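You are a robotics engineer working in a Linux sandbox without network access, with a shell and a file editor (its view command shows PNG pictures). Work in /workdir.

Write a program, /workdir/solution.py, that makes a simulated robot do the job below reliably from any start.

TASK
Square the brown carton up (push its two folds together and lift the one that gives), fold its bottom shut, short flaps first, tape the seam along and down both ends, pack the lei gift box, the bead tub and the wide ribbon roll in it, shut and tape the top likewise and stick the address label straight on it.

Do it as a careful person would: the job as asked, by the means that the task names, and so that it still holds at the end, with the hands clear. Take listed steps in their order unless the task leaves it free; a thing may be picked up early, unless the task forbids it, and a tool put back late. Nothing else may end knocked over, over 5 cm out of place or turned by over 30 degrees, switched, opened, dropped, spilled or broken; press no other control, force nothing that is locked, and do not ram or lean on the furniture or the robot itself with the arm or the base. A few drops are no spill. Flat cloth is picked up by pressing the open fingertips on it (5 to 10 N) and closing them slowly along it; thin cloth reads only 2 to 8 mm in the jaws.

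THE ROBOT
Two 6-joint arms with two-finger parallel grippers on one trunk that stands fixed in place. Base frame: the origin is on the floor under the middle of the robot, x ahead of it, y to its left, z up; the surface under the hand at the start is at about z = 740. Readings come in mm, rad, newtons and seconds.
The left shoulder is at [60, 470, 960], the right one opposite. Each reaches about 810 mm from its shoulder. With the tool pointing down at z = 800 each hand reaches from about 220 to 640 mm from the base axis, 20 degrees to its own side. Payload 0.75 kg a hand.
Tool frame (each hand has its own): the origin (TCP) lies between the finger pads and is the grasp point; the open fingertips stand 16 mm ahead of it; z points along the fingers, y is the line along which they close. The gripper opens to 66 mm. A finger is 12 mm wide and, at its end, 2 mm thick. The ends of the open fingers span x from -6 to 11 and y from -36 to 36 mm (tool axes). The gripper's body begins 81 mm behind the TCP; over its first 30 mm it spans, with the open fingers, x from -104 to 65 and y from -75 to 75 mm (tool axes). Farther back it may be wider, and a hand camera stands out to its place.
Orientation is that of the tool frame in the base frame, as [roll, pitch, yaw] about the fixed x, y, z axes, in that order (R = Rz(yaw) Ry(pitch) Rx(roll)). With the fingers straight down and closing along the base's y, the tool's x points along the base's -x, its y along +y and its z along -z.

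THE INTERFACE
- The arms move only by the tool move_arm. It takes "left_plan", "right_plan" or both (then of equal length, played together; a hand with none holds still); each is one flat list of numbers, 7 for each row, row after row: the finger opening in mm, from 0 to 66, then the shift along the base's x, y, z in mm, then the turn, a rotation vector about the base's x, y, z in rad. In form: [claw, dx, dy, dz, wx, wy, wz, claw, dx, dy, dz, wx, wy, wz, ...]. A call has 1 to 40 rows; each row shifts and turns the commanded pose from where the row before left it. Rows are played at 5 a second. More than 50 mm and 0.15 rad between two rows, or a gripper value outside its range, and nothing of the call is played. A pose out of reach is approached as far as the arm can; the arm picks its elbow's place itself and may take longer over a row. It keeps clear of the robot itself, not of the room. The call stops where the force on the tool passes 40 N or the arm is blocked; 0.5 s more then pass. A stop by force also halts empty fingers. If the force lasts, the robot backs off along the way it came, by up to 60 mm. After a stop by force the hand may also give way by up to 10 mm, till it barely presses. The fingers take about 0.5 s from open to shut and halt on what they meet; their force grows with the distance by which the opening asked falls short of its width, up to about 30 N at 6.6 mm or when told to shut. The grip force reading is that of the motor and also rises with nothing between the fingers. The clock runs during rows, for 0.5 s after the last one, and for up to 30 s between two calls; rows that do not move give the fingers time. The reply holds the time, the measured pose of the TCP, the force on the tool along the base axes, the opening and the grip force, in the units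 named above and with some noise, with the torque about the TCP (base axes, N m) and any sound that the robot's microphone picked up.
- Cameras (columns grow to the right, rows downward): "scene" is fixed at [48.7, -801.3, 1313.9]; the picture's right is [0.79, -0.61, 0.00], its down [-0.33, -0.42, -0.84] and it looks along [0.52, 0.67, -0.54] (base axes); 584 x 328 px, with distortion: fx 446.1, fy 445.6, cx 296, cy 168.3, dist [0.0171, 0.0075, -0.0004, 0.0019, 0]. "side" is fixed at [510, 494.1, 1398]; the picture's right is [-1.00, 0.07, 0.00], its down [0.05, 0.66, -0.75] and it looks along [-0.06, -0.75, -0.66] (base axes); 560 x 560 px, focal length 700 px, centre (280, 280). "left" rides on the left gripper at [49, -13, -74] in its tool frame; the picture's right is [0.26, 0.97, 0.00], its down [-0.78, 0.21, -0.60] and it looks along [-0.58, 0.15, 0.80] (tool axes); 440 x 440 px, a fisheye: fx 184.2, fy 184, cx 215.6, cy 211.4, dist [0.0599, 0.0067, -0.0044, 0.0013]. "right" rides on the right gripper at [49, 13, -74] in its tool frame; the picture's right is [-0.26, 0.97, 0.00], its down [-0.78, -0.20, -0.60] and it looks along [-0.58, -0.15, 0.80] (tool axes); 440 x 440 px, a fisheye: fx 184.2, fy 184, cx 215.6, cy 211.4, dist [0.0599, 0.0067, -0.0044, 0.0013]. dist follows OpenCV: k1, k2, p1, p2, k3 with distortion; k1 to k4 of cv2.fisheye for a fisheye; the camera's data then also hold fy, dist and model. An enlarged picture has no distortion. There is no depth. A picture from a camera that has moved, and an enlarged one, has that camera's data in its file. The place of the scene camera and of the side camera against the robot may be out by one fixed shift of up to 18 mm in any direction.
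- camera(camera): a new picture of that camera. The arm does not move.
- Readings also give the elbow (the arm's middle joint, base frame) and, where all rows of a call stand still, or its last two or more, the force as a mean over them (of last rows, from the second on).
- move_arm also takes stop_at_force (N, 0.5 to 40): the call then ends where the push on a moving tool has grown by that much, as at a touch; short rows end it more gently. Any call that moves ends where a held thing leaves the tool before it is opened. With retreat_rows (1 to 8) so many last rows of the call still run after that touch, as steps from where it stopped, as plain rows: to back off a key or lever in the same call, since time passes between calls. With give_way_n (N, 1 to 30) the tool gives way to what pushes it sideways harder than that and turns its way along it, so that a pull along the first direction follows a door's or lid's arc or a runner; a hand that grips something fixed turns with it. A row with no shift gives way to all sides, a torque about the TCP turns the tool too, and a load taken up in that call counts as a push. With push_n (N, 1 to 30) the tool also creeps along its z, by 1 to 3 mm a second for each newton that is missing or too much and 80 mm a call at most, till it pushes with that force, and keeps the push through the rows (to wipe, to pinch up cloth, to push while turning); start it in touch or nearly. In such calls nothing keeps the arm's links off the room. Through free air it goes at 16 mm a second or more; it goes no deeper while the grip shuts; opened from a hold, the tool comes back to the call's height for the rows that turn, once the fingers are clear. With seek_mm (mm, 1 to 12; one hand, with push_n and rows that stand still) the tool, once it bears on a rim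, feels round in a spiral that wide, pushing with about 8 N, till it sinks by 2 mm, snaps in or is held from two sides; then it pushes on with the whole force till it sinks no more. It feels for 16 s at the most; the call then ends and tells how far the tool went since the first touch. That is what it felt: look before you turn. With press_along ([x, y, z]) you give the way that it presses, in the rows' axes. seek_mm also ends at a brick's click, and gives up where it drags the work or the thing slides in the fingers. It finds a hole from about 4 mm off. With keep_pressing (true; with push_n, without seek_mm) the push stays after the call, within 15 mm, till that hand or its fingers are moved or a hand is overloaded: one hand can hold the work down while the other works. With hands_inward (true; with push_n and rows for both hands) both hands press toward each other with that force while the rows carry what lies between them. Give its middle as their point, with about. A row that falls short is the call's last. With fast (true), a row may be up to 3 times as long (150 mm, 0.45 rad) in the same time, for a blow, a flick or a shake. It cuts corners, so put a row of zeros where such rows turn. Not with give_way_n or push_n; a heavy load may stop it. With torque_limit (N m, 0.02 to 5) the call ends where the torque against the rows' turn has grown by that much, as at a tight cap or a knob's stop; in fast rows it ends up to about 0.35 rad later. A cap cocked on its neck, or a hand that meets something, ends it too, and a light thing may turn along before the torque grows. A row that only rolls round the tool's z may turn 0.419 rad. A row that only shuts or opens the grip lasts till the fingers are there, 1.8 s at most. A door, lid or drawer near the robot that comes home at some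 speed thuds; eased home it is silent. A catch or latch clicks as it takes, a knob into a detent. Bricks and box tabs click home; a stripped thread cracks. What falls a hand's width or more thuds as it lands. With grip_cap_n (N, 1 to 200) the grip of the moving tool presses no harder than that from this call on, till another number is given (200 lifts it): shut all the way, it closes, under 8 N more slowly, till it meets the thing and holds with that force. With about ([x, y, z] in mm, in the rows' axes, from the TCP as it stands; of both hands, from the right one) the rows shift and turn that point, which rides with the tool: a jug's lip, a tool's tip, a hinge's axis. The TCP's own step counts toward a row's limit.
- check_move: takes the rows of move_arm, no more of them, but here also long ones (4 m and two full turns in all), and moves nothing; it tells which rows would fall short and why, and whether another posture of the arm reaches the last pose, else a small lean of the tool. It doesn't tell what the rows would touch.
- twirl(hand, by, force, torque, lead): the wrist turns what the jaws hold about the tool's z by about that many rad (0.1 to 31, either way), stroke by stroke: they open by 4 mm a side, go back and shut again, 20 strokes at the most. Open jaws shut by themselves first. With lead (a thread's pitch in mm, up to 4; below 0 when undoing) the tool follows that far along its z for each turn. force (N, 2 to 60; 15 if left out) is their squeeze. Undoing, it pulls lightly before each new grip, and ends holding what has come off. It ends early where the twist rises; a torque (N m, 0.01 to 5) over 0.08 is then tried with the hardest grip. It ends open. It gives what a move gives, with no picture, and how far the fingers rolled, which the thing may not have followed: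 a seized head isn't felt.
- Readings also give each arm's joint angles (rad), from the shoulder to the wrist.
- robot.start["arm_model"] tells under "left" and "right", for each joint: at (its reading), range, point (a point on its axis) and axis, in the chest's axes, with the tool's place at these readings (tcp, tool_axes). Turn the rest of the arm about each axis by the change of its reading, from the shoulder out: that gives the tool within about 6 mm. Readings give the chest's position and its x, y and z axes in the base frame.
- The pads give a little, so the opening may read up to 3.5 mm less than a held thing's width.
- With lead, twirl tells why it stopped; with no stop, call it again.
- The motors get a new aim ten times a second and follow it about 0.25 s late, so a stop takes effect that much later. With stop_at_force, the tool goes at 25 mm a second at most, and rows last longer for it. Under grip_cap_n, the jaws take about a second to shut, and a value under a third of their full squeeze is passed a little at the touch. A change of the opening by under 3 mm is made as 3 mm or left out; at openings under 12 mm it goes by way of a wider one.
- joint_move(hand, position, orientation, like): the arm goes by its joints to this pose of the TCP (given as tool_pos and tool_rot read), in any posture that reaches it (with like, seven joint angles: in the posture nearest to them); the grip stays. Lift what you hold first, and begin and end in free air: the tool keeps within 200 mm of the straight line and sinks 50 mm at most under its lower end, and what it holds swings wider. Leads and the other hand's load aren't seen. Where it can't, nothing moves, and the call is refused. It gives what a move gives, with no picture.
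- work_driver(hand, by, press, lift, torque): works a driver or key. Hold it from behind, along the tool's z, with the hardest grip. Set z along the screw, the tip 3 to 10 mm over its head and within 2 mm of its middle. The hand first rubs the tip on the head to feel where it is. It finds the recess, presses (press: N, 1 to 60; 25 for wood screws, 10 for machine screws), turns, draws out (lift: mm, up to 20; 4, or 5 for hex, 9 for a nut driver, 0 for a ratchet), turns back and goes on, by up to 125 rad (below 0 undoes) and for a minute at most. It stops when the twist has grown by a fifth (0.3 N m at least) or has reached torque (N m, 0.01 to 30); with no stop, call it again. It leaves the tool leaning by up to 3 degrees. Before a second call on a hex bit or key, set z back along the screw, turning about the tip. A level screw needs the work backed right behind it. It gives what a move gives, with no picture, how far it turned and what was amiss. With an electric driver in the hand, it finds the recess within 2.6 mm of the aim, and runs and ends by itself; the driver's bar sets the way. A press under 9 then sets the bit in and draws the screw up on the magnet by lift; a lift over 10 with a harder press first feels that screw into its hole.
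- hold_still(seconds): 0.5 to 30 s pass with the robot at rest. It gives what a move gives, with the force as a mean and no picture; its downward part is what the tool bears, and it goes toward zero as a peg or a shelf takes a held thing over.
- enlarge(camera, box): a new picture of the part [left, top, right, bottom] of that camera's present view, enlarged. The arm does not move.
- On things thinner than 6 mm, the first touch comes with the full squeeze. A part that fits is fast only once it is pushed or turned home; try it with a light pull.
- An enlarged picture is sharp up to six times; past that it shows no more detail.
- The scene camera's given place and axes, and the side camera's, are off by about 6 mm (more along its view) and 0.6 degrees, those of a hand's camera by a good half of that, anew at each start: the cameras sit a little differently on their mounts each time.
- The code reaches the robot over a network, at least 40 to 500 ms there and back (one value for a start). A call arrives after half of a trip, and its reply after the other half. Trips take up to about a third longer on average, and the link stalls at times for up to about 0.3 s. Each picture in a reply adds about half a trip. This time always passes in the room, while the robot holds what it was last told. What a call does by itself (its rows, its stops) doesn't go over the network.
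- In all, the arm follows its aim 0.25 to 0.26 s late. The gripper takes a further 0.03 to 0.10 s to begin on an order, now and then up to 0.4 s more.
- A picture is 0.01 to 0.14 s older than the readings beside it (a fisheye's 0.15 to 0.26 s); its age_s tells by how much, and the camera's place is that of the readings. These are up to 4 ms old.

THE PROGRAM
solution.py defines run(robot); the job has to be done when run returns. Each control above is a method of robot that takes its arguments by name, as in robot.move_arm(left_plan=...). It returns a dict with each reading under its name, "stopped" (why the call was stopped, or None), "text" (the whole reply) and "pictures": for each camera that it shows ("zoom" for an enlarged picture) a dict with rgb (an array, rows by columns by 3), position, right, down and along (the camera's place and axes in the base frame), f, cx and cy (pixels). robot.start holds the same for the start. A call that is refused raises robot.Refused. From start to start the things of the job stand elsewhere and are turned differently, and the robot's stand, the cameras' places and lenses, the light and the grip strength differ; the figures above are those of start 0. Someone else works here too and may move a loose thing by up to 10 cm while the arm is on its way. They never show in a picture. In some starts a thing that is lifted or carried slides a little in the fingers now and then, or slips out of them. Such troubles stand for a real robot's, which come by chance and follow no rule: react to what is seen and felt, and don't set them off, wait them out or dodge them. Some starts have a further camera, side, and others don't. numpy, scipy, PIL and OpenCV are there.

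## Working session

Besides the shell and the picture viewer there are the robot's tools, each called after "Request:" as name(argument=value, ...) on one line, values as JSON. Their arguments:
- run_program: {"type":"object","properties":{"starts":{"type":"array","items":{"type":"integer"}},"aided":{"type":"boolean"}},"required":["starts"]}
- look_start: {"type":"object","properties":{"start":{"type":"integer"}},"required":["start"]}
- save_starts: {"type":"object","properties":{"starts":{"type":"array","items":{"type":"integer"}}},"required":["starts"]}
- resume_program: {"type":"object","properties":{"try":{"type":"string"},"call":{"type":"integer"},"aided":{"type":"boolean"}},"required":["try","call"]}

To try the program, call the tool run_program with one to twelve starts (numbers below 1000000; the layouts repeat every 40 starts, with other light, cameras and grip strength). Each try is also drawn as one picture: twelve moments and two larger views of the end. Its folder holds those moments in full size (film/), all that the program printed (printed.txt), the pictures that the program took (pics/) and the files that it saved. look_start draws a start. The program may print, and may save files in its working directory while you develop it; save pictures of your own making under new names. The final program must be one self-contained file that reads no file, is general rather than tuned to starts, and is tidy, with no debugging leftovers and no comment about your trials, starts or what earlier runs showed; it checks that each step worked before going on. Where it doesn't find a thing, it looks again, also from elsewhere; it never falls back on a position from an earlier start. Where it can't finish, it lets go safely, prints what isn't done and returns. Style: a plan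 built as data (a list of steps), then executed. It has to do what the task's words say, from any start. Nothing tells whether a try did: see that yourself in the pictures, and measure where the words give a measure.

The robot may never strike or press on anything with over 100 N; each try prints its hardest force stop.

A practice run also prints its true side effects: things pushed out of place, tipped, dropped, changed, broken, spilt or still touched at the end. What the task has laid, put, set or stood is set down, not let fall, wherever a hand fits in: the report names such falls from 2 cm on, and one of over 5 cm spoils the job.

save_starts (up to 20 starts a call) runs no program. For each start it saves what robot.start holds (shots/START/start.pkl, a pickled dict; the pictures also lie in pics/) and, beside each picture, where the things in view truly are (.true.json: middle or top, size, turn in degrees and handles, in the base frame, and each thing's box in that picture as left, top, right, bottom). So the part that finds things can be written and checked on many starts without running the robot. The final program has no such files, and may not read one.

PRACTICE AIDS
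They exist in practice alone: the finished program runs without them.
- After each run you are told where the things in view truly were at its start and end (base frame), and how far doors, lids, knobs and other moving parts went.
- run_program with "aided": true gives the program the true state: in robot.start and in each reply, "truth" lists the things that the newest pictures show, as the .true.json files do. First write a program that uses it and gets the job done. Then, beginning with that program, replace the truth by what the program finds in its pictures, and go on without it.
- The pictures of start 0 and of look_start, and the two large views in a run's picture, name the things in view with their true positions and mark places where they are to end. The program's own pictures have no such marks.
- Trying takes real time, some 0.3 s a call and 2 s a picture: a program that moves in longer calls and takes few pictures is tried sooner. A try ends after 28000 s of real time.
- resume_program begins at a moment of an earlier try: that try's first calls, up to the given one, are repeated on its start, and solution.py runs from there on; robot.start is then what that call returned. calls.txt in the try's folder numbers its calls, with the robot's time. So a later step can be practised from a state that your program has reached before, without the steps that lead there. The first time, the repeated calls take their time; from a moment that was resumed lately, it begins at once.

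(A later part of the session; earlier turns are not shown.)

```bash
cd /workdir; mkdir -p tmp; cat > tools_mont.py <<'E'
import sys,numpy as np
from PIL import Image,ImageDraw
def mont(files,out,cols=3,scale=1,labels=None):
    ims=[Image.open(f).convert('RGB') if isinstance(f,str) else Image.fromarray(f) for f in files]
    w=max(i.width for i in ims);h=max(i.height for i in ims)
    w=int(w*scale);h=int(h*scale)
    rows=(len(ims)+cols-1)//cols
    M=Image.new('RGB',(w*cols,h*rows))
    for k,i in enumerate(ims):
        i=i.resize((int(i.width*scale),int(i.height*scale)),Image.LANCZOS)
        l=labels[k] if labels else (files[k][-28:] if isinstance(files[k],str) else str(k))
        d=ImageDraw.Draw(i);d.rectangle([0,0,6*len(l)+4,11],fill=(0,0,0));d.text((2,0),l,fill=(255,255,0))
        M.paste(i,((k%cols)*w,(k//cols)*h))
    M.save(out)
if __name__=='__main__':
    mont(sys.argv[4:],sys.argv[1],int(sys.argv[2]),float(sys.argv[3]))
E
python3 tools_mont.py tmp/m.png 3 1 shots/{0,1,2,3,4,5,6,7,8,9,10,11}/pics/000_scene.png
python3 -c "
import json,pickle,glob
for s in range(40):
    T={}
    for f in glob.glob(f'shots/{s}/pics/*.true.json'):
        for t in json.load(open(f))['things']: T[t['name']]=t
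    st=pickle.load(open(f'shots/{s}/start.pkl','rb'))
    print(s,list(st['pictures']),st['chest position'],st['left_tool_pos'],st['right_tool_pos'],st['pictures']['scene']['position'],st['pictures'].get('side',{}).get('position'))
    for n,t in T.items():
        if 'flap' in n or 'wall' in n: continue
        print('    ',n,t.get('centre',t.get('top')),t['size'],t['yaw'])
" | head -130
```

```text
0 ['scene', 'right', 'left', 'side'] [-0.1, -0.2, 959.9] [344.8, 72.0, 1019.1] [483.3, -354.3, 989.9] [  48.7 -801.3 1313.9] [ 510.   494.1 1398. ]
     brown carton [479.0, -214.0, 742.0] [220.0, 101.0, 4.0] -106.0
     lei gift box [385.0, 120.0, 763.0] [125.0, 52.0, 38.0] -3.0
     brown carton inside [436.0, -202.0, 818.0] [208.0, 138.0] -106.0
     bead tub [337.0, 49.0, 767.0] [48.0, 48.0, 46.0] -5.0
     wide ribbon roll [419.0, 42.0, 764.0] [52.0, 52.0, 40.0] -15.0
     address label [539.0, 20.0, 815.0] [76.0, 114.0, 0.0] -90.0
     order tray [382.0, 80.0, 746.0] [190.0, 160.0, 12.0] -5.0
1 ['scene', 'right', 'left', 'side'] [0.0, 0.1, 960.1] [326.5, 133.1, 1015.0] [262.8, -119.7, 1075.1] [ 323.  -680.4 1489.6] [ -177.6 -1040.   2019. ]
     lei gift box [406.0, 129.0, 763.0] [125.0, 52.0, 38.0] -95.0
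     brown carton inside [432.0, -130.0, 818.0] [208.0, 138.0] -111.0
     bead tub [336.0, 180.0, 767.0] [48.0, 48.0, 46.0] -97.0
     wide ribbon roll [326.0, 99.0, 764.0] [52.0, 52.0, 40.0] -107.0
     address label [549.0, 123.0, 815.0] [76.0, 114.0, 0.0] -85.0
     order tray [366.0, 134.0, 746.0] [190.0, 160.0, 12.0] -97.0
     label feeder [575.0, 125.0, 777.0] [120.0, 118.0, 75.0] -85.0
2 ['scene', 'right', 'left', 'side'] [-0.1, 0.0, 960.2] [396.7, 126.4, 969.0] [326.3, -133.8, 1041.6] [  45.8  279.7 1574.5] [ 749.4 -419.4 1573.3]
     brown carton [445.0, -125.0, 742.0] [220.0, 101.0, 4.0] -90.0
     lei gift box [400.0, 144.0, 763.0] [125.0, 52.0, 38.0] -115.0
     brown carton inside [400.0, -125.0, 818.0] [208.0, 138.0] -90.0
     bead tub [352.0, 215.0, 767.0] [48.0, 48.0, 46.0] -117.0
     wide ribbon roll [315.0, 142.0, 764.0] [52.0, 52.0, 40.0] -127.0
     address label [539.0, 120.0, 815.0] [76.0, 114.0, 0.0] -90.0
     order tray [364.0, 162.0, 746.0] [190.0, 160.0, 12.0] -117.0
     label feeder [565.0, 120.0, 777.0] [120.0, 118.0, 75.0] -90.0
3 ['scene', 'right', 'left', 'side'] [-0.1, -0.0, 960.0] [313.1, 164.2, 1057.6] [333.1, -112.9, 980.2] [ 228.3 -607.  1499.2] [ 762.6 -814.2 1750.1]
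     lei gift box [455.0, 159.0, 763.0] [125.0, 52.0, 38.0] -95.0
     brown carton inside [433.0, -96.0, 818.0] [208.0, 138.0] -103.0
     bead tub [386.0, 209.0, 767.0] [48.0, 48.0, 46.0] -97.0
     wide ribbon roll [376.0, 128.0, 764.0] [52.0, 52.0, 40.0] -107.0
     address label [605.0, 178.0, 815.0] [76.0, 114.0, 0.0] -73.0
     order tray [415.0, 163.0, 746.0] [190.0, 160.0, 12.0] -97.0
4 ['scene', 'right', 'left', 'side'] [0.1, -0.1, 960.1] [354.5, 221.2, 1000.4] [333.0, -113.6, 997.0] [ 160.9 -695.2 1416. ] [-377.8  546.2 2182.3]
     brown carton [368.0, -68.0, 742.0] [220.0, 101.0, 4.0] -109.0
     lei gift box [330.0, 128.0, 763.0] [125.0, 52.0, 38.0] 180.0
     brown carton inside [326.0, -54.0, 818.0] [208.0, 138.0] -109.0
     bead tub [374.0, 202.0, 767.0] [48.0, 48.0, 46.0] 178.0
     wide ribbon roll [292.0, 205.0, 764.0] [52.0, 52.0, 40.0] 168.0
     address label [526.0, 146.0, 815.0] [76.0, 114.0, 0.0] -77.0
     order tray [331.0, 168.0, 746.0] [190.0, 160.0, 12.0] 178.0
5 ['scene', 'right', 'left', 'side'] [0.1, 0.0, 959.9] [322.3, 144.2, 1054.2] [341.7, -86.7, 1031.9] [ 244.3 -619.5 1459.8] [ 775.4  396.5 1481.2]
     brown carton [457.0, -86.0, 742.0] [220.0, 101.0, 4.0] -90.0
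     lei gift box [465.0, 178.0, 763.0] [125.0, 52.0, 38.0] -91.0
     brown carton inside [412.0, -86.0, 818.0] [208.0, 138.0] -90.0
     bead tub [393.0, 224.0, 767.0] [48.0, 48.0, 46.0] -93.0
     wide ribbon roll [388.0, 143.0, 764.0] [52.0, 52.0, 40.0] -103.0
     address label [596.0, 155.0, 815.0] [76.0, 114.0, 0.0] -74.0
     order tray [425.0, 181.0, 746.0] [190.0, 160.0, 12.0] -93.0
6 ['scene', 'right', 'left', 'side'] [0.1, 0.1, 959.9] [345.6, 68.2, 1031.2] [369.1, -269.6, 983.3] [ 715.7  293.9 1524.2] [ -115.7 -1015.6  2090.3]
     brown carton [473.0, -192.0, 742.0] [220.0, 101.0, 4.0] -89.0
     lei gift box [387.0, 115.0, 763.0] [125.0, 52.0, 38.0] 5.0
     brown carton inside [428.0, -192.0, 818.0] [208.0, 138.0] -89.0
     bead tub [348.0, 38.0, 767.0] [48.0, 48.0, 46.0] 3.0
     wide ribbon roll [430.0, 42.0, 764.0] [52.0, 52.0, 40.0] -7.0
     address label [549.0, 78.0, 815.0] [76.0, 114.0, 0.0] -95.0
     order tray [389.0, 75.0, 746.0] [190.0, 160.0, 12.0] 3.0
7 ['scene', 'right', 'left', 'side'] [-0.1, 0.1, 960.0] [322.0, 144.0, 1009.3] [329.5, -125.4, 1049.3] [ 176.  -643.  1487.9] [ 861.1 -501.  1487.1]
     lei gift box [382.0, 195.0, 763.0] [125.0, 52.0, 38.0] -1.0
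     brown carton inside [383.0, -63.0, 818.0] [208.0, 138.0] -102.0
     bead tub [337.0, 122.0, 767.0] [48.0, 48.0, 46.0] -3.0
     wide ribbon roll [419.0, 118.0, 764.0] [52.0, 52.0, 40.0] -13.0
     address label [551.0, 183.0, 815.0] [76.0, 114.0, 0.0] -107.0
     order tray [380.0, 155.0, 746.0] [190.0, 160.0, 12.0] -3.0
     label feeder [576.0, 176.0, 777.0] [120.0, 118.0, 75.0] -107.0
8 ['scene', 'right', 'left', 'side'] [-0.0, 0.1, 959.8] [323.6, 141.2, 1036.2] [339.0, -96.2, 1008.6] [ 274.8 -645.3 1503.8] [ 744.7  348.6 1559.4]
     brown carton [440.0, -115.0, 742.0] [220.0, 101.0, 4.0] -101.0
     lei gift box [323.0, 182.0, 763.0] [125.0, 52.0, 38.0] 85.0
     brown carton inside [397.0, -106.0, 818.0] [208.0, 138.0] -101.0
     bead tub [392.0, 131.0, 767.0] [48.0, 48.0, 46.0] 83.0
     wide ribbon roll [402.0, 212.0, 764.0] [52.0, 52.0, 40.0] 73.0
     address label [503.0, 145.0, 815.0] [76.0, 114.0, 0.0] -89.0
     order tray [362.0, 177.0, 746.0] [190.0, 160.0, 12.0] 83.0
     label feeder [529.0, 146.0, 777.0] [120.0, 118.0, 75.0] -89.0
9 ['scene', 'right', 'left', 'side'] [0.1, 0.1, 960.1] [279.5, 73.1, 1067.4] [378.2, -244.4, 978.1] [ 477.6  512.3 1390.5] [ 849.7 -709.4 1329.7]
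     brown carton [404.0, -215.0, 742.0] [220.0, 101.0, 4.0] -110.0
     lei gift box [386.0, 109.0, 763.0] [125.0, 52.0, 38.0] -96.0
     brown carton inside [362.0, -200.0, 818.0] [208.0, 138.0] -110.0
     bead tub [318.0, 161.0, 767.0] [48.0, 48.0, 46.0] -98.0
     wide ribbon roll [306.0, 80.0, 764.0] [52.0, 52.0, 40.0] -108.0
     address label [508.0, 86.0, 815.0] [76.0, 114.0, 0.0] -72.0
     order tray [346.0, 115.0, 746.0] [190.0, 160.0, 12.0] -98.0
10 ['scene', 'right', 'left', 'side'] [0.1, 0.1, 960.1] [269.5, 105.6, 1066.1] [312.8, -163.6, 1073.9] [-455.1  456.1 1706.1] [  144.7 -1033.   1728.2]
     brown carton [349.0, -134.0, 742.0] [220.0, 101.0, 4.0] -63.0
     lei gift box [300.0, 196.0, 763.0] [125.0, 52.0, 38.0] 84.0
     brown carton inside [310.0, -154.0, 818.0] [208.0, 138.0] -63.0
     bead tub [368.0, 143.0, 767.0] [48.0, 48.0, 46.0] 82.0
     wide ribbon roll [380.0, 224.0, 764.0] [52.0, 52.0, 40.0] 72.0
     address label [524.0, 61.0, 815.0] [76.0, 114.0, 0.0] -104.0
     order tray [340.0, 190.0, 746.0] [190.0, 160.0, 12.0] 82.0
11 ['scene', 'right', 'left', 'side'] [-0.1, 0.1, 959.9] [287.2, 25.4, 1070.0] [330.6, -302.8, 991.9] [ -110.8 -1086.3  2094.7] [ 527.5  334.9 1531.5]
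     brown carton [483.0, -246.0, 742.0] [220.0, 101.0, 4.0] -105.0
     lei gift box [314.0, 44.0, 763.0] [125.0, 52.0, 38.0] 100.0
     brown carton inside [440.0, -235.0, 818.0] [208.0, 138.0] -105.0
     bead tub [394.0, 12.0, 767.0] [48.0, 48.0, 46.0] 98.0
     wide ribbon roll [383.0, 94.0, 764.0] [52.0, 52.0, 40.0] 88.0
     address label [528.0, 13.0, 815.0] [76.0, 114.0, 0.0] -60.0
     order tray [354.0, 49.0, 746.0] [190.0, 160.0, 12.0] 98.0
     label feeder [550.0, 26.0, 777.0] [120.0, 118.0, 75.0] -60.0
12 ['scene', 'right', 'left', 'side'] [-0.1, 0.1, 960.0] [271.7, 99.0, 1068.7] [343.0, -237.5, 1053.0] [ 314.5 -838.3 1367.4] [ 281.   554.9 1367.1]
     brown carton [455.0, -181.0, 742.0] [220.0, 101.0, 4.0] -99.0
     lei gift box [412.0, 113.0, 763.0] [125.0, 52.0, 38.0] 87.0
     brown carton inside [411.0, -174.0, 818.0] [208.0, 138.0] -99.0
     bead tub [483.0, 64.0, 767.0] [48.0, 48.0, 46.0] 85.0
     wide ribbon roll [490.0, 146.0, 764.0] [52.0, 52.0, 40.0] 75.0
     address label [634.0, 91.0, 815.0] [76.0, 114.0, 0.0] -86.0
13 ['scene', 'right', 'left', 'side'] [-0.1, 0.0, 960.0] [347.7, 55.8, 1013.7] [392.1, -241.4, 998.9] [ 164.  -753.8 1441.1] [  -12.9 -1120.2  2097.9]
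     brown carton [448.0, -236.0, 742.0] [220.0, 101.0, 4.0] -68.0
     lei gift box [374.0, 113.0, 763.0] [125.0, 52.0, 38.0] 94.0
     brown carton inside [407.0, -253.0, 818.0] [208.0, 138.0] -68.0
     bead tub [450.0, 73.0, 767.0] [48.0, 48.0, 46.0] 92.0
     wide ribbon roll [447.0, 155.0, 764.0] [52.0, 52.0, 40.0] 82.0
     address label [562.0, -22.0, 815.0] [76.0, 114.0, 0.0] -98.0
     order tray [413.0, 114.0, 746.0] [190.0, 160.0, 12.0] 92.0
     label feeder [588.0, -25.0, 777.0] [120.0, 118.0, 75.0] -98.0
14 ['scene', 'right', 'left', 'side'] [0.0, 0.0, 960.1] [333.4, 115.5, 1029.6] [327.8, -130.2, 994.4] [ 278.9 -833.  1378.8] [ 497.9  598.3 1371.6]
     brown carton [399.0, -140.0, 742.0] [220.0, 101.0, 4.0] -97.0
     lei gift box [398.0, 74.0, 763.0] [125.0, 52.0, 38.0] -175.0
     brown carton inside [355.0, -135.0, 818.0] [208.0, 138.0] -97.0
     bead tub [436.0, 151.0, 767.0] [48.0, 48.0, 46.0] -177.0
     wide ribbon roll [354.0, 147.0, 764.0] [52.0, 52.0, 40.0] 173.0
     address label [584.0, 51.0, 815.0] [76.0, 114.0, 0.0] -98.0
     order tray [396.0, 114.0, 746.0] [190.0, 160.0, 12.0] -177.0
15 ['scene', 'right', 'left', 'side'] [0.0, 0.1, 960.0] [332.8, 116.6, 1040.1] [329.4, -126.3, 1025.8] [ 306.   838.  1561.6] [  98.  -681.8 1367.8]
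     brown carton [503.0, -167.0, 742.0] [220.0, 101.0, 4.0] -112.0
     lei gift box [456.0, 150.0, 763.0] [125.0, 52.0, 38.0] -86.0
     brown carton inside [462.0, -151.0, 818.0] [208.0, 138.0] -112.0
     bead tub [380.0, 190.0, 767.0] [48.0, 48.0, 46.0] -88.0
     wide ribbon roll [382.0, 108.0, 764.0] [52.0, 52.0, 40.0] -98.0
     address label [589.0, 95.0, 815.0] [76.0, 114.0, 0.0] -80.0
     order tray [416.0, 149.0, 746.0] [190.0, 160.0, 12.0] -88.0Traceback (most recent call last):
  File "<string>", line 11, in <module>
    print('    ',n,t.get('centre',t.get('top')),t['size'],t['yaw'])
    ~~~~~^^^^^^^^^^^^^^^^^^^^^^^^^^^^^^^^^^^^^^^^^^^^^^^^^^^^^^^^^^
BrokenPipeError: [Errno 32] Broken pipe
```

View /workdir/tmp/m.png

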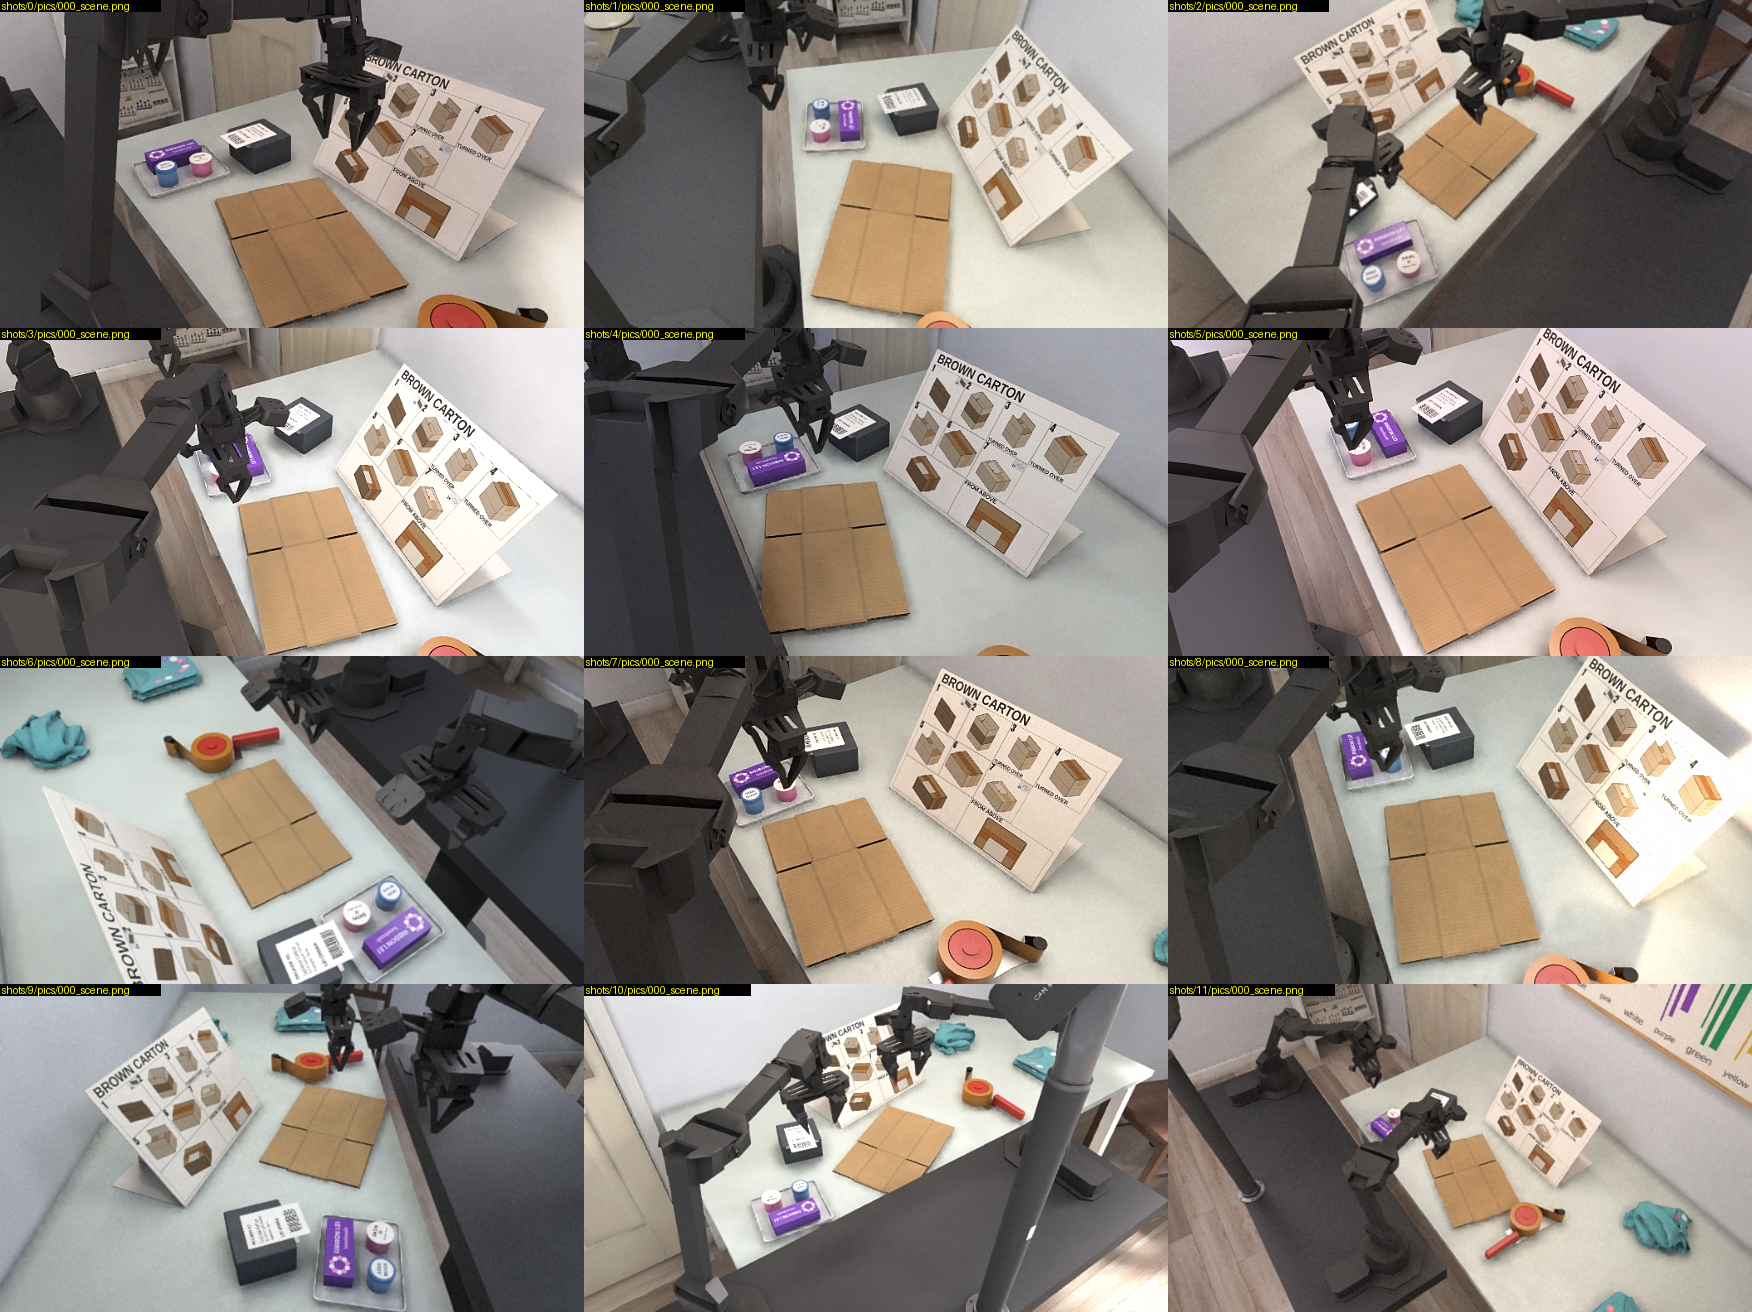

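```bash
cd /workdir; python3 -c "
import json,pickle,glob
names=set()
for s in range(40):
    T={}
    for f in glob.glob(f'shots/{s}/pics/*.true.json'):
        for t in json.load(open(f))['things']: T[t['name']]=t
    names|=set(T)
    st=pickle.load(open(f'shots/{s}/start.pkl','rb'))
    o=f'{s:2d} side={int(\"side\" in st[\"pictures\"])} '
    for n in ['brown carton inside','order tray','address label']+[k for k in T if 'tape' in k]:
        t=T.get(n)
        if t: c=t.get('centre',t.get('top')); o+=f' {n[-6:]} {c[0]:.0f},{c[1]:.0f} {t.get(\"yaw\")}'
    print(o, T['brown carton inside']['size'])
    for k in T:
        if 'tape' in k and s<12: print(T[k])
print(names)
"
cat > solution.py <<'E'
def run(robot):
    from PIL import Image
    r=robot.enlarge(camera='scene',box=[300,10,440,130])
    r=robot.enlarge(camera='scene',box=[400,40,540,160])
    r=robot.enlarge(camera='scene',box=[300,80,440,200])
    r=robot.enlarge(camera='scene',box=[370,110,510,230])
    r=robot.enlarge(camera='scene',box=[330,240,480,328])
    r=robot.camera(camera='side')
    print(r['text'])
    print(r.keys())
    print(robot.start.get('truth'))
    print([a for a in dir(robot) if not a.startswith('_')])
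E
```

```text
 0 side=1  inside 436,-202 -106.0 r tray 382,80 -5.0  label 539,20 -90.0 [208.0, 138.0]
 1 side=1  inside 432,-130 -111.0 r tray 366,134 -97.0  label 549,123 -85.0 [208.0, 138.0]
 2 side=1  inside 400,-125 -90.0 r tray 364,162 -117.0  label 539,120 -90.0 [208.0, 138.0]
 3 side=1  inside 433,-96 -103.0 r tray 415,163 -97.0  label 605,178 -73.0 [208.0, 138.0]
 4 side=1  inside 326,-54 -109.0 r tray 331,168 178.0  label 526,146 -77.0 [208.0, 138.0]
 5 side=1  inside 412,-86 -90.0 r tray 425,181 -93.0  label 596,155 -74.0 [208.0, 138.0]
 6 side=1  inside 428,-192 -89.0 r tray 389,75 3.0  label 549,78 -95.0 [208.0, 138.0]
 7 side=1  inside 383,-63 -102.0 r tray 380,155 -3.0  label 551,183 -107.0 [208.0, 138.0]
 8 side=1  inside 397,-106 -101.0 r tray 362,177 83.0  label 503,145 -89.0 [208.0, 138.0]
 9 side=1  inside 362,-200 -110.0 r tray 346,115 -98.0  label 508,86 -72.0 [208.0, 138.0]
10 side=1  inside 310,-154 -63.0 r tray 340,190 82.0  label 524,61 -104.0 [208.0, 138.0]
11 side=1  inside 440,-235 -105.0 r tray 354,49 98.0  label 528,13 -60.0 [208.0, 138.0]
12 side=1  inside 411,-174 -99.0  label 634,91 -86.0 [208.0, 138.0]
13 side=1  inside 407,-253 -68.0 r tray 413,114 92.0  label 562,-22 -98.0 [208.0, 138.0]
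14 side=1  inside 355,-135 -97.0 r tray 396,114 -177.0  label 584,51 -98.0 [208.0, 138.0]
15 side=1  inside 462,-151 -112.0 r tray 416,149 -88.0  label 589,95 -80.0 [208.0, 138.0]
16 side=1  inside 434,-86 -92.0 r tray 455,199 -99.0  label 626,151 -99.0 [208.0, 138.0]
17 side=1  inside 400,-125 -90.0  label 539,120 -90.0 [208.0, 138.0]
18 side=1  inside 409,-82 -71.0 r tray 385,287 114.0  label 572,158 -72.0 [208.0, 138.0]
19 side=1  inside 395,-145 -106.0 r tray 366,120 -105.0  label 546,106 -53.0 [208.0, 138.0]
20 side=1  inside 333,-61 -80.0 r tray 344,282 8.0  label 502,163 -86.0 [208.0, 138.0]
21 side=1  inside 416,-131 -82.0 r tray 383,130 -28.0  label 570,138 -104.0 [208.0, 138.0]
22 side=1  inside 343,-165 -74.0 r tray 383,111 -175.0  label 560,62 -70.0 [208.0, 138.0]
23 side=1  inside 341,-150 -84.0 r tray 346,124 -93.0  label 514,70 -77.0 [208.0, 138.0]
24 side=1  inside 389,-108 -92.0 r tray 359,156 70.0  label 569,97 -70.0 [208.0, 138.0]
25 side=1  inside 425,-117 -130.0 r tray 371,135 -79.0  label 546,100 -88.0 [208.0, 138.0]
26 side=1  inside 344,-42 -79.0 r tray 373,291 -77.0  label 552,188 -97.0 [208.0, 138.0]
27 side=1  inside 326,-54 -95.0 r tray 330,257 169.0  label 531,171 -62.0 [208.0, 138.0]
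28 side=1  inside 366,-124 -89.0  label 546,129 -59.0 [208.0, 138.0]
29 side=1  inside 387,-74 -65.0 r tray 364,223 178.0  label 520,204 -83.0 [208.0, 138.0]
30 side=1  inside 423,-182 -106.0 r tray 426,107 -168.0  label 611,129 -67.0 [208.0, 138.0]
31 side=1  inside 454,-120 -107.0 r tray 352,187 77.0  label 555,121 -71.0 [208.0, 138.0]
32 side=1  inside 358,-148 -89.0 r tray 377,159 -106.0  label 555,154 -100.0 [208.0, 138.0]
33 side=1  inside 357,-144 -65.0 r tray 370,173 -74.0  label 537,118 -89.0 [208.0, 138.0]
34 side=1  inside 454,-135 -99.0 r tray 373,107 -98.0  label 549,131 -112.0 [208.0, 138.0]
35 side=1  inside 348,-6 -101.0 r tray 374,254 71.0  label 554,129 -71.0 [208.0, 138.0]
36 side=1  inside 413,-134 -124.0 r tray 394,215 107.0  label 577,149 -101.0 [208.0, 138.0]
37 side=1  inside 406,-117 -90.0 r tray 375,248 89.0  label 535,173 -70.0 [208.0, 138.0]
38 side=1  inside 403,-147 -71.0 r tray 371,207 -95.0  label 546,133 -70.0 [208.0, 138.0]
39 side=1  inside 387,-204 -105.0 r tray 340,87 79.0  label 489,20 -90.0 [208.0, 138.0]
{'brown carton inside', 'brown carton left wall', 'label feeder', 'carton leaflet', 'brown carton left top flap', 'brown carton right top flap', 'brown carton', 'brown carton back wall', 'lei gift box', 'brown carton left bottom flap', 'brown carton front bottom flap', 'brown carton front top flap', 'brown carton back bottom flap', 'order tray', 'address label', 'brown carton right bottom flap', 'brown carton right wall', 'wide ribbon roll', 'bead tub', 'brown carton back top flap'}
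```

Request:
run_program(starts=[7], aided=true)

```text
start 7: the program ran to its end; ended at 1 s after 6 calls; force stops 0; side effects: none; picture: runs/003_start7/film.png
truly, at the start (base frame, mm): lei gift box middle [382.0, 195.0, 763.0], turned -1.0 degrees; brown carton inside top [383.0, -63.0, 818.0], turned -102.0 degrees; bead tub middle [337.0, 122.0, 767.0], turned -3.0 degrees; wide ribbon roll middle [419.0, 118.0, 764.0], turned -13.0 degrees; address label middle [551.0, 183.0, 815.0], turned -107.0 degrees; order tray middle [380.0, 155.0, 746.0], turned -3.0 degrees; brown carton back bottom flap middle [309.0, -201.0, 751.0], turned to 0.0 degrees (shut 90.0, open 0.0); brown carton left bottom flap middle [351.0, -21.0, 748.0], turned to 0.0 degrees (shut 90.0, open 0.0); brown carton front bottom flap middle [339.0, -54.0, 742.0], turned to 0.0 degrees (shut 90.0, open 0.0); brown carton back wall middle [396.0, -219.0, 751.0], turned to 178.0 degrees (shut 90.0, open 0.0); brown carton right bottom flap middle [305.0, -236.0, 744.0], turned to -0.0 degrees (shut 90.0, open 0.0); brown carton left wall middle [434.0, -38.0, 748.0], turned to 2.0 degrees (shut 90.0, open 0.0); brown carton right wall middle [388.0, -254.0, 744.0], turned to 2.0 degrees (shut 90.0, open 0.0); label feeder middle [576.0, 176.0, 777.0], turned -107.0 degrees; brown carton back top flap middle [483.0, -238.0, 751.0], turned to 0.0 degrees (shut 90.0, open 0.0); brown carton front top flap middle [513.0, -91.0, 742.0], turned to 0.0 degrees (shut 90.0, open 0.0)
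truly, at the end (base frame, mm): lei gift box middle [382.0, 195.0, 763.0], turned -1.0 degrees; brown carton inside top [383.0, -63.0, 818.0], turned -102.0 degrees; bead tub middle [337.0, 122.0, 767.0], turned -3.0 degrees; wide ribbon roll middle [419.0, 118.0, 764.0], turned -13.0 degrees; address label middle [551.0, 183.0, 815.0], turned -107.0 degrees; order tray middle [380.0, 155.0, 746.0], turned -3.0 degrees; brown carton back bottom flap middle [309.0, -201.0, 751.0], turned to 0.0 degrees (shut 90.0, open 0.0); brown carton left bottom flap middle [351.0, -21.0, 748.0], turned to 0.0 degrees (shut 90.0, open 0.0); brown carton front bottom flap middle [339.0, -54.0, 742.0], turned to 0.0 degrees (shut 90.0, open 0.0); brown carton back wall middle [396.0, -219.0, 751.0], turned to 178.0 degrees (shut 90.0, open 0.0); brown carton right bottom flap middle [305.0, -236.0, 744.0], turned to -0.0 degrees (shut 90.0, open 0.0); brown carton left wall middle [434.0, -38.0, 748.0], turned to 2.0 degrees (shut 90.0, open 0.0); brown carton right wall middle [388.0, -254.0, 744.0], turned to 2.0 degrees (shut 90.0, open 0.0); label feeder middle [576.0, 176.0, 777.0], turned -107.0 degrees; brown carton back top flap middle [483.0, -238.0, 751.0], turned to 0.0 degrees (shut 90.0, open 0.0); brown carton front top flap middle [513.0, -91.0, 742.0], turned to 0.0 degrees (shut 90.0, open 0.0)
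truly, parts that move: brown carton back bottom flap turns from 90 (shut) to 0 (open) degrees: 0 at the start, 0 to 0 on the way, 0 at the end; brown carton left bottom flap turns from 90 (shut) to 0 (open) degrees: 0 at the start, 0 to 0 on the way, 0 at the end; brown carton front bottom flap turns from 90 (shut) to 0 (open) degrees: 0 at the start, 0 to 0 on the way, 0 at the end; brown carton back wall turns from 90 (shut) to 0 (open) degrees: 178 at the start, 178 to 178 on the way, 178 at the end; brown carton right bottom flap turns from 90 (shut) to 0 (open) degrees: -0 at the start, -0 to -0 on the way, -0 at the end; brown carton left wall turns from 90 (shut) to 0 (open) degrees: 2 at the start, 2 to 2 on the way, 2 at the end; brown carton right wall turns from 90 (shut) to 0 (open) degrees: 2 at the start, 2 to 2 on the way, 2 at the end; brown carton back top flap turns from 90 (shut) to 0 (open) degrees: 0 at the start, 0 to 0 on the way, 0 at the end
 [419.0, 118.0, 764.0], 'size': [52.0, 52.0, 40.0], 'yaw': -13.0, 'tilt': 0, 'foot_top_z': [744.0, 784.0]}, {'name': 'address label', 'centre': [551.0, 183.0, 815.0], 'size': [76.0, 114.0, 0.0], 'yaw': -107.0, 'tilt': 0, 'foot_top_z': [814.0, 816.0]}, {'name': 'order tray', 'centre': [380.0, 155.0, 746.0], 'size': [190.0, 160.0, 12.0], 'yaw': -3.0, 'tilt': 0, 'foot_top_z': [740.0, 752.0]}, {'name': 'brown carton back bottom flap', 'centre': [309.0, -201.0, 751.0], 'handles': [[272.0, -230.0, 751.0]], 'moves': 'turns', 'axis': [-0.21, -0.98, 0.0], 'pivot': [346.0, -209.0, 751.0], 'now': 0.0, 'shut_open': [90.0, 0.0]}, {'name': 'brown carton left bottom flap', 'centre': [351.0, -21.0, 748.0], 'handles': [[316.0, -38.0, 749.0]], 'moves': 'turns', 'axis': [-0.21, -0.98, 0.03], 'pivot': [388.0, -29.0, 748.0], 'now':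 0.0, 'shut_open': [90.0, 0.0]}, {'name': 'brown carton front bottom flap', 'centre': [339.0, -54.0, 742.0], 'handles': [[318.0, -13.0, 742.0]], 'moves': 'turns', 'axis': [0.21, 0.98, 0.0], 'pivot': [377.0, -62.0, 742.0], 'now': 0.0, 'shut_open': [90.0, 0.0]}, {'name': 'brown carton back wall', 'centre': [396.0, -219.0, 751.0], 'moves': 'turns', 'axis': [-0.98, 0.21, 0.0], 'pivot': [373.0, -327.0, 749.0], 'now': 178.0, 'shut_open': [90.0, 0.0]}, {'name': 'brown carton right bottom flap', 'centre': [305.0, -236.0, 744.0], 'handles': [[281.0, -207.0, 744.0]], 'moves': 'turns', 'axis': [0.21, 0.98, -0.03], 'pivot': [343.0, -244.0, 744.0], 'now': -0.0, 'shut_open': [90.0, 0.0]}, {'name': 'brown carton left wall', 'centre': [434.0, -38.0, 748.0], 'moves': 'turns', 'axis': [-0.98, 0.21, 0.0], 'pivot': [418.0, -112.0, 749.0], 'now': 2.0, 'shut_open': [90.0, 0.0]}, {'name': 'brown carton right wall', 'centre': [388.0, -254.0, 744.0], 'moves': 'turns', 'axis': [-0.98, 0.21, 0.0], 'pivot': [404.0, -180.0, 743.0], 'now': 2.0, 'shut_open': [90.0, 0.0]}, {'name': 'label feeder', 'centre': [576.0, 176.0, 777.0], 'size': [120.0, 118.0, 75.0], 'yaw': -107.0, 'tilt': 0, 'foot_top_z': [740.0, 815.0]}, {'name': 'brown carton back top flap', 'centre': [483.0, -238.0, 751.0], 'handles': [[512.0, -244.0, 751.0]], 'moves': 'turns', 'axis': [0.21, 0.98, 0.0], 'pivot': [445.0, -230.0, 751.0], 'now': 0.0, 'shut_open': [90.0, 0.0]}, {'name': 'brown carton front top flap', 'centre': [513.0, -91.0, 742.0], 'handles': [[542.0, -97.0, 742.0]], 'moves': 'turns', 'axis': [-0.21, -0.98, 0.0], 'pivot': [476.0, -83.0, 742.0], 'now': 0.0, 'shut_open': [90.0, 0.0]}]
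['Refused', 'start']
```

```bash
cd /workdir; ls -R runs/003_start7; cat runs/003_start7/calls.txt; head -c 1500 runs/003_start7/printed.txt; python3 tools_mont.py tmp/m.png 3 1 runs/003_start7/pics/*zoom*.png; cat runs/003_start7/pics/001*.json
```

```text
runs/003_start7:
calls.txt
film
film.png
pics
printed.txt
solution.py

runs/003_start7/film:
00_0s.png
01_0s.png
02_0s.png
03_0s.png
04_0s.png
05_0s.png
06_1s.png
07_1s.png
08_1s.png
09_1s.png
10_1s.png
11_1s.png

runs/003_start7/pics:
000_left.json
000_left.png
000_right.json
000_right.png
000_scene.json
000_scene.png
000_side.json
000_side.png
001_zoom.json
001_zoom.png
002_zoom.json
002_zoom.png
003_zoom.json
003_zoom.png
004_zoom.json
004_zoom.png
005_zoom.json
005_zoom.png
006_side.json
006_side.png
1 0.1 s enlarge
2 0.2 s enlarge
3 0.3 s enlarge
4 0.3 s enlarge
5 0.5 s enlarge
6 0.5 s camera
taken
dict_keys(['stopped', 'text', 'taken', 'truth', 'pictures'])
[{'name': 'lei gift box', 'centre': [382.0, 195.0, 763.0], 'size': [125.0, 52.0, 38.0], 'yaw': -1.0, 'tilt': 0, 'foot_top_z': [744.0, 782.0]}, {'name': 'brown carton inside', 'top': [383.0, -63.0, 818.0], 'size': [208.0, 138.0], 'yaw': -102.0}, {'name': 'bead tub', 'centre': [337.0, 122.0, 767.0], 'size': [48.0, 48.0, 46.0], 'yaw': -3.0, 'tilt': 0, 'foot_top_z': [744.0, 790.0]}, {'name': 'wide ribbon roll', 'centre': [419.0, 118.0, 764.0], 'size': [52.0, 52.0, 40.0], 'yaw': -13.0, 'tilt': 0, 'foot_top_z': [744.0, 784.0]}, {'name': 'address label', 'centre': [551.0, 183.0, 815.0], 'size': [76.0, 114.0, 0.0], 'yaw': -107.0, 'tilt': 0, 'foot_top_z': [814.0, 816.0]}, {'name': 'order tray', 'centre': [380.0, 155.0, 746.0], 'size': [190.0, 160.0, 12.0], 'yaw': -3.0, 'tilt': 0, 'foot_top_z': [740.0, 752.0]}, {'name': 'brown carton back bottom flap', 'centre': [309.0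, -201.0, 751.0], 'handles': [[272.0, -230.0, 751.0]], 'moves': 'turns', 'axis': [-0.21, -0.98, 0.0], 'pivot': [346.0, -209.0, 751.0], 'now': 0.0, 'shut_open': [90.0, 0.0]}, {'name': 'brown carton left bottom flap', 'centre': [351.0, -21.0, 748.0], 'handles': [[316.0, -38.0, 749.0]], 'moves': 'turns', 'axis': [-0.21, -0.98, 0.03], 'pivot': [388.0, -29.0, 748.0], 'now': 0.0, 'shut_open': [90.0, 0.0]}, {'name': 'brown carton front bottom flap', 'centre': [339.0, -54.0, 742.0], 'handles': [[318.0, -13.0, 742.0]], 'moves': 'turns', 'axis': [0.21, 0.98, 0.0], '{"position": [176.0, -643.0, 1487.9], "right": [0.8276, -0.5614, 0.0], "down": [-0.4153, -0.6122, -0.6729], "along": [0.3777, 0.5568, -0.7398], "f": 1218.1, "cx": 90.7, "cy": 431.4, "age_s": 0.101}
```

View /workdir/tmp/m.png

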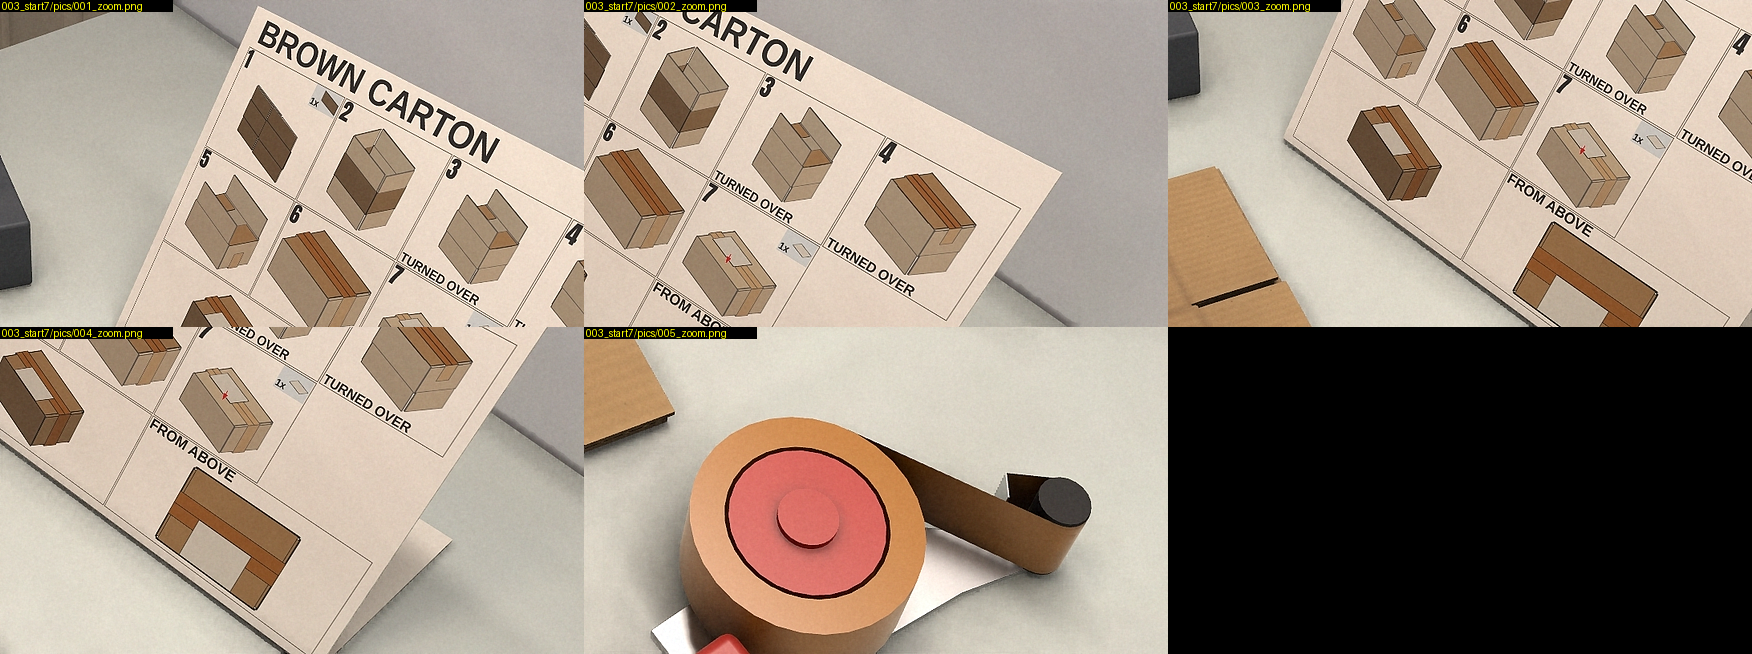

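```bash
cd /workdir; cat > solution.py <<'E'
def run(robot):
    import os
    print(os.getcwd())
    for b in ([375,120,475,176],[380,170,480,226],[305,110,405,166],[375,50,475,106],[440,65,540,121],[340,70,440,126]):
        r=robot.enlarge(camera='scene',box=b)
E
python3 tools_mont.py tmp/m2.png 4 0.75 shots/{1,2,3,5,7,8,9,11}/pics/000_side.png
```

```text
(no output)
```

Request:
run_program(starts=[7], aided=true)

```text
start 7: the program ran to its end; ended at 1 s after 6 calls; force stops 0; side effects: none; picture: runs/004_start7/film.png
truly, at the start (base frame, mm): lei gift box middle [382.0, 195.0, 763.0], turned -1.0 degrees; brown carton inside top [383.0, -63.0, 818.0], turned -102.0 degrees; bead tub middle [337.0, 122.0, 767.0], turned -3.0 degrees; wide ribbon roll middle [419.0, 118.0, 764.0], turned -13.0 degrees; address label middle [551.0, 183.0, 815.0], turned -107.0 degrees; order tray middle [380.0, 155.0, 746.0], turned -3.0 degrees; brown carton back bottom flap middle [309.0, -201.0, 751.0], turned to 0.0 degrees (shut 90.0, open 0.0); brown carton left bottom flap middle [351.0, -21.0, 748.0], turned to 0.0 degrees (shut 90.0, open 0.0); brown carton front bottom flap middle [339.0, -54.0, 742.0], turned to 0.0 degrees (shut 90.0, open 0.0); brown carton back wall middle [396.0, -219.0, 751.0], turned to 178.0 degrees (shut 90.0, open 0.0); brown carton right bottom flap middle [305.0, -236.0, 744.0], turned to -0.0 degrees (shut 90.0, open 0.0); brown carton left wall middle [434.0, -38.0, 748.0], turned to 2.0 degrees (shut 90.0, open 0.0); brown carton right wall middle [388.0, -254.0, 744.0], turned to 2.0 degrees (shut 90.0, open 0.0); label feeder middle [576.0, 176.0, 777.0], turned -107.0 degrees; brown carton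 back top flap middle [483.0, -238.0, 751.0], turned to 0.0 degrees (shut 90.0, open 0.0); brown carton front top flap middle [513.0, -91.0, 742.0], turned to 0.0 degrees (shut 90.0, open 0.0)
truly, at the end (base frame, mm): lei gift box middle [382.0, 195.0, 763.0], turned -1.0 degrees; brown carton inside top [383.0, -63.0, 818.0], turned -102.0 degrees; bead tub middle [337.0, 122.0, 767.0], turned -3.0 degrees; wide ribbon roll middle [419.0, 118.0, 764.0], turned -13.0 degrees; address label middle [551.0, 183.0, 815.0], turned -107.0 degrees; order tray middle [380.0, 155.0, 746.0], turned -3.0 degrees; brown carton back bottom flap middle [309.0, -201.0, 751.0], turned to 0.0 degrees (shut 90.0, open 0.0); brown carton left bottom flap middle [351.0, -21.0, 748.0], turned to 0.0 degrees (shut 90.0, open 0.0); brown carton front bottom flap middle [339.0, -54.0, 742.0], turned to 0.0 degrees (shut 90.0, open 0.0); brown carton back wall middle [396.0, -219.0, 751.0], turned to 178.0 degrees (shut 90.0, open 0.0); brown carton right bottom flap middle [305.0, -236.0, 744.0], turned to -0.0 degrees (shut 90.0, open 0.0); brown carton left wall middle [434.0, -38.0, 748.0], turned to 2.0 degrees (shut 90.0, open 0.0); brown carton right wall middle [388.0, -254.0, 744.0], turned to 2.0 degrees (shut 90.0, open 0.0); label feeder middle [576.0, 176.0, 777.0], turned -107.0 degrees; brown carton back top flap middle [483.0, -238.0, 751.0], turned to 0.0 degrees (shut 90.0, open 0.0); brown carton front top flap middle [513.0, -91.0, 742.0], turned to 0.0 degrees (shut 90.0, open 0.0)
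truly, parts that move: brown carton back bottom flap turns from 90 (shut) to 0 (open) degrees: 0 at the start, 0 to 0 on the way, 0 at the end; brown carton left bottom flap turns from 90 (shut) to 0 (open) degrees: 0 at the start, 0 to 0 on the way, 0 at the end; brown carton front bottom flap turns from 90 (shut) to 0 (open) degrees: 0 at the start, 0 to 0 on the way, 0 at the end; brown carton back wall turns from 90 (shut) to 0 (open) degrees: 178 at the start, 178 to 178 on the way, 178 at the end; brown carton right bottom flap turns from 90 (shut) to 0 (open) degrees: -0 at the start, -0 to -0 on the way, -0 at the end; brown carton left wall turns from 90 (shut) to 0 (open) degrees: 2 at the start, 2 to 2 on the way, 2 at the end; brown carton right wall turns from 90 (shut) to 0 (open) degrees: 2 at the start, 2 to 2 on the way, 2 at the end; brown carton back top flap turns from 90 (shut) to 0 (open) degrees: 0 at the start, 0 to 0 on the way, 0 at the end
/workdir/runs/004_start7
```

```bash
cd /workdir; d=$(ls -d runs/* | tail -1); python3 tools_mont.py tmp/m.png 3 1 $d/pics/*zoom*.png
```

```text
(no output)
```

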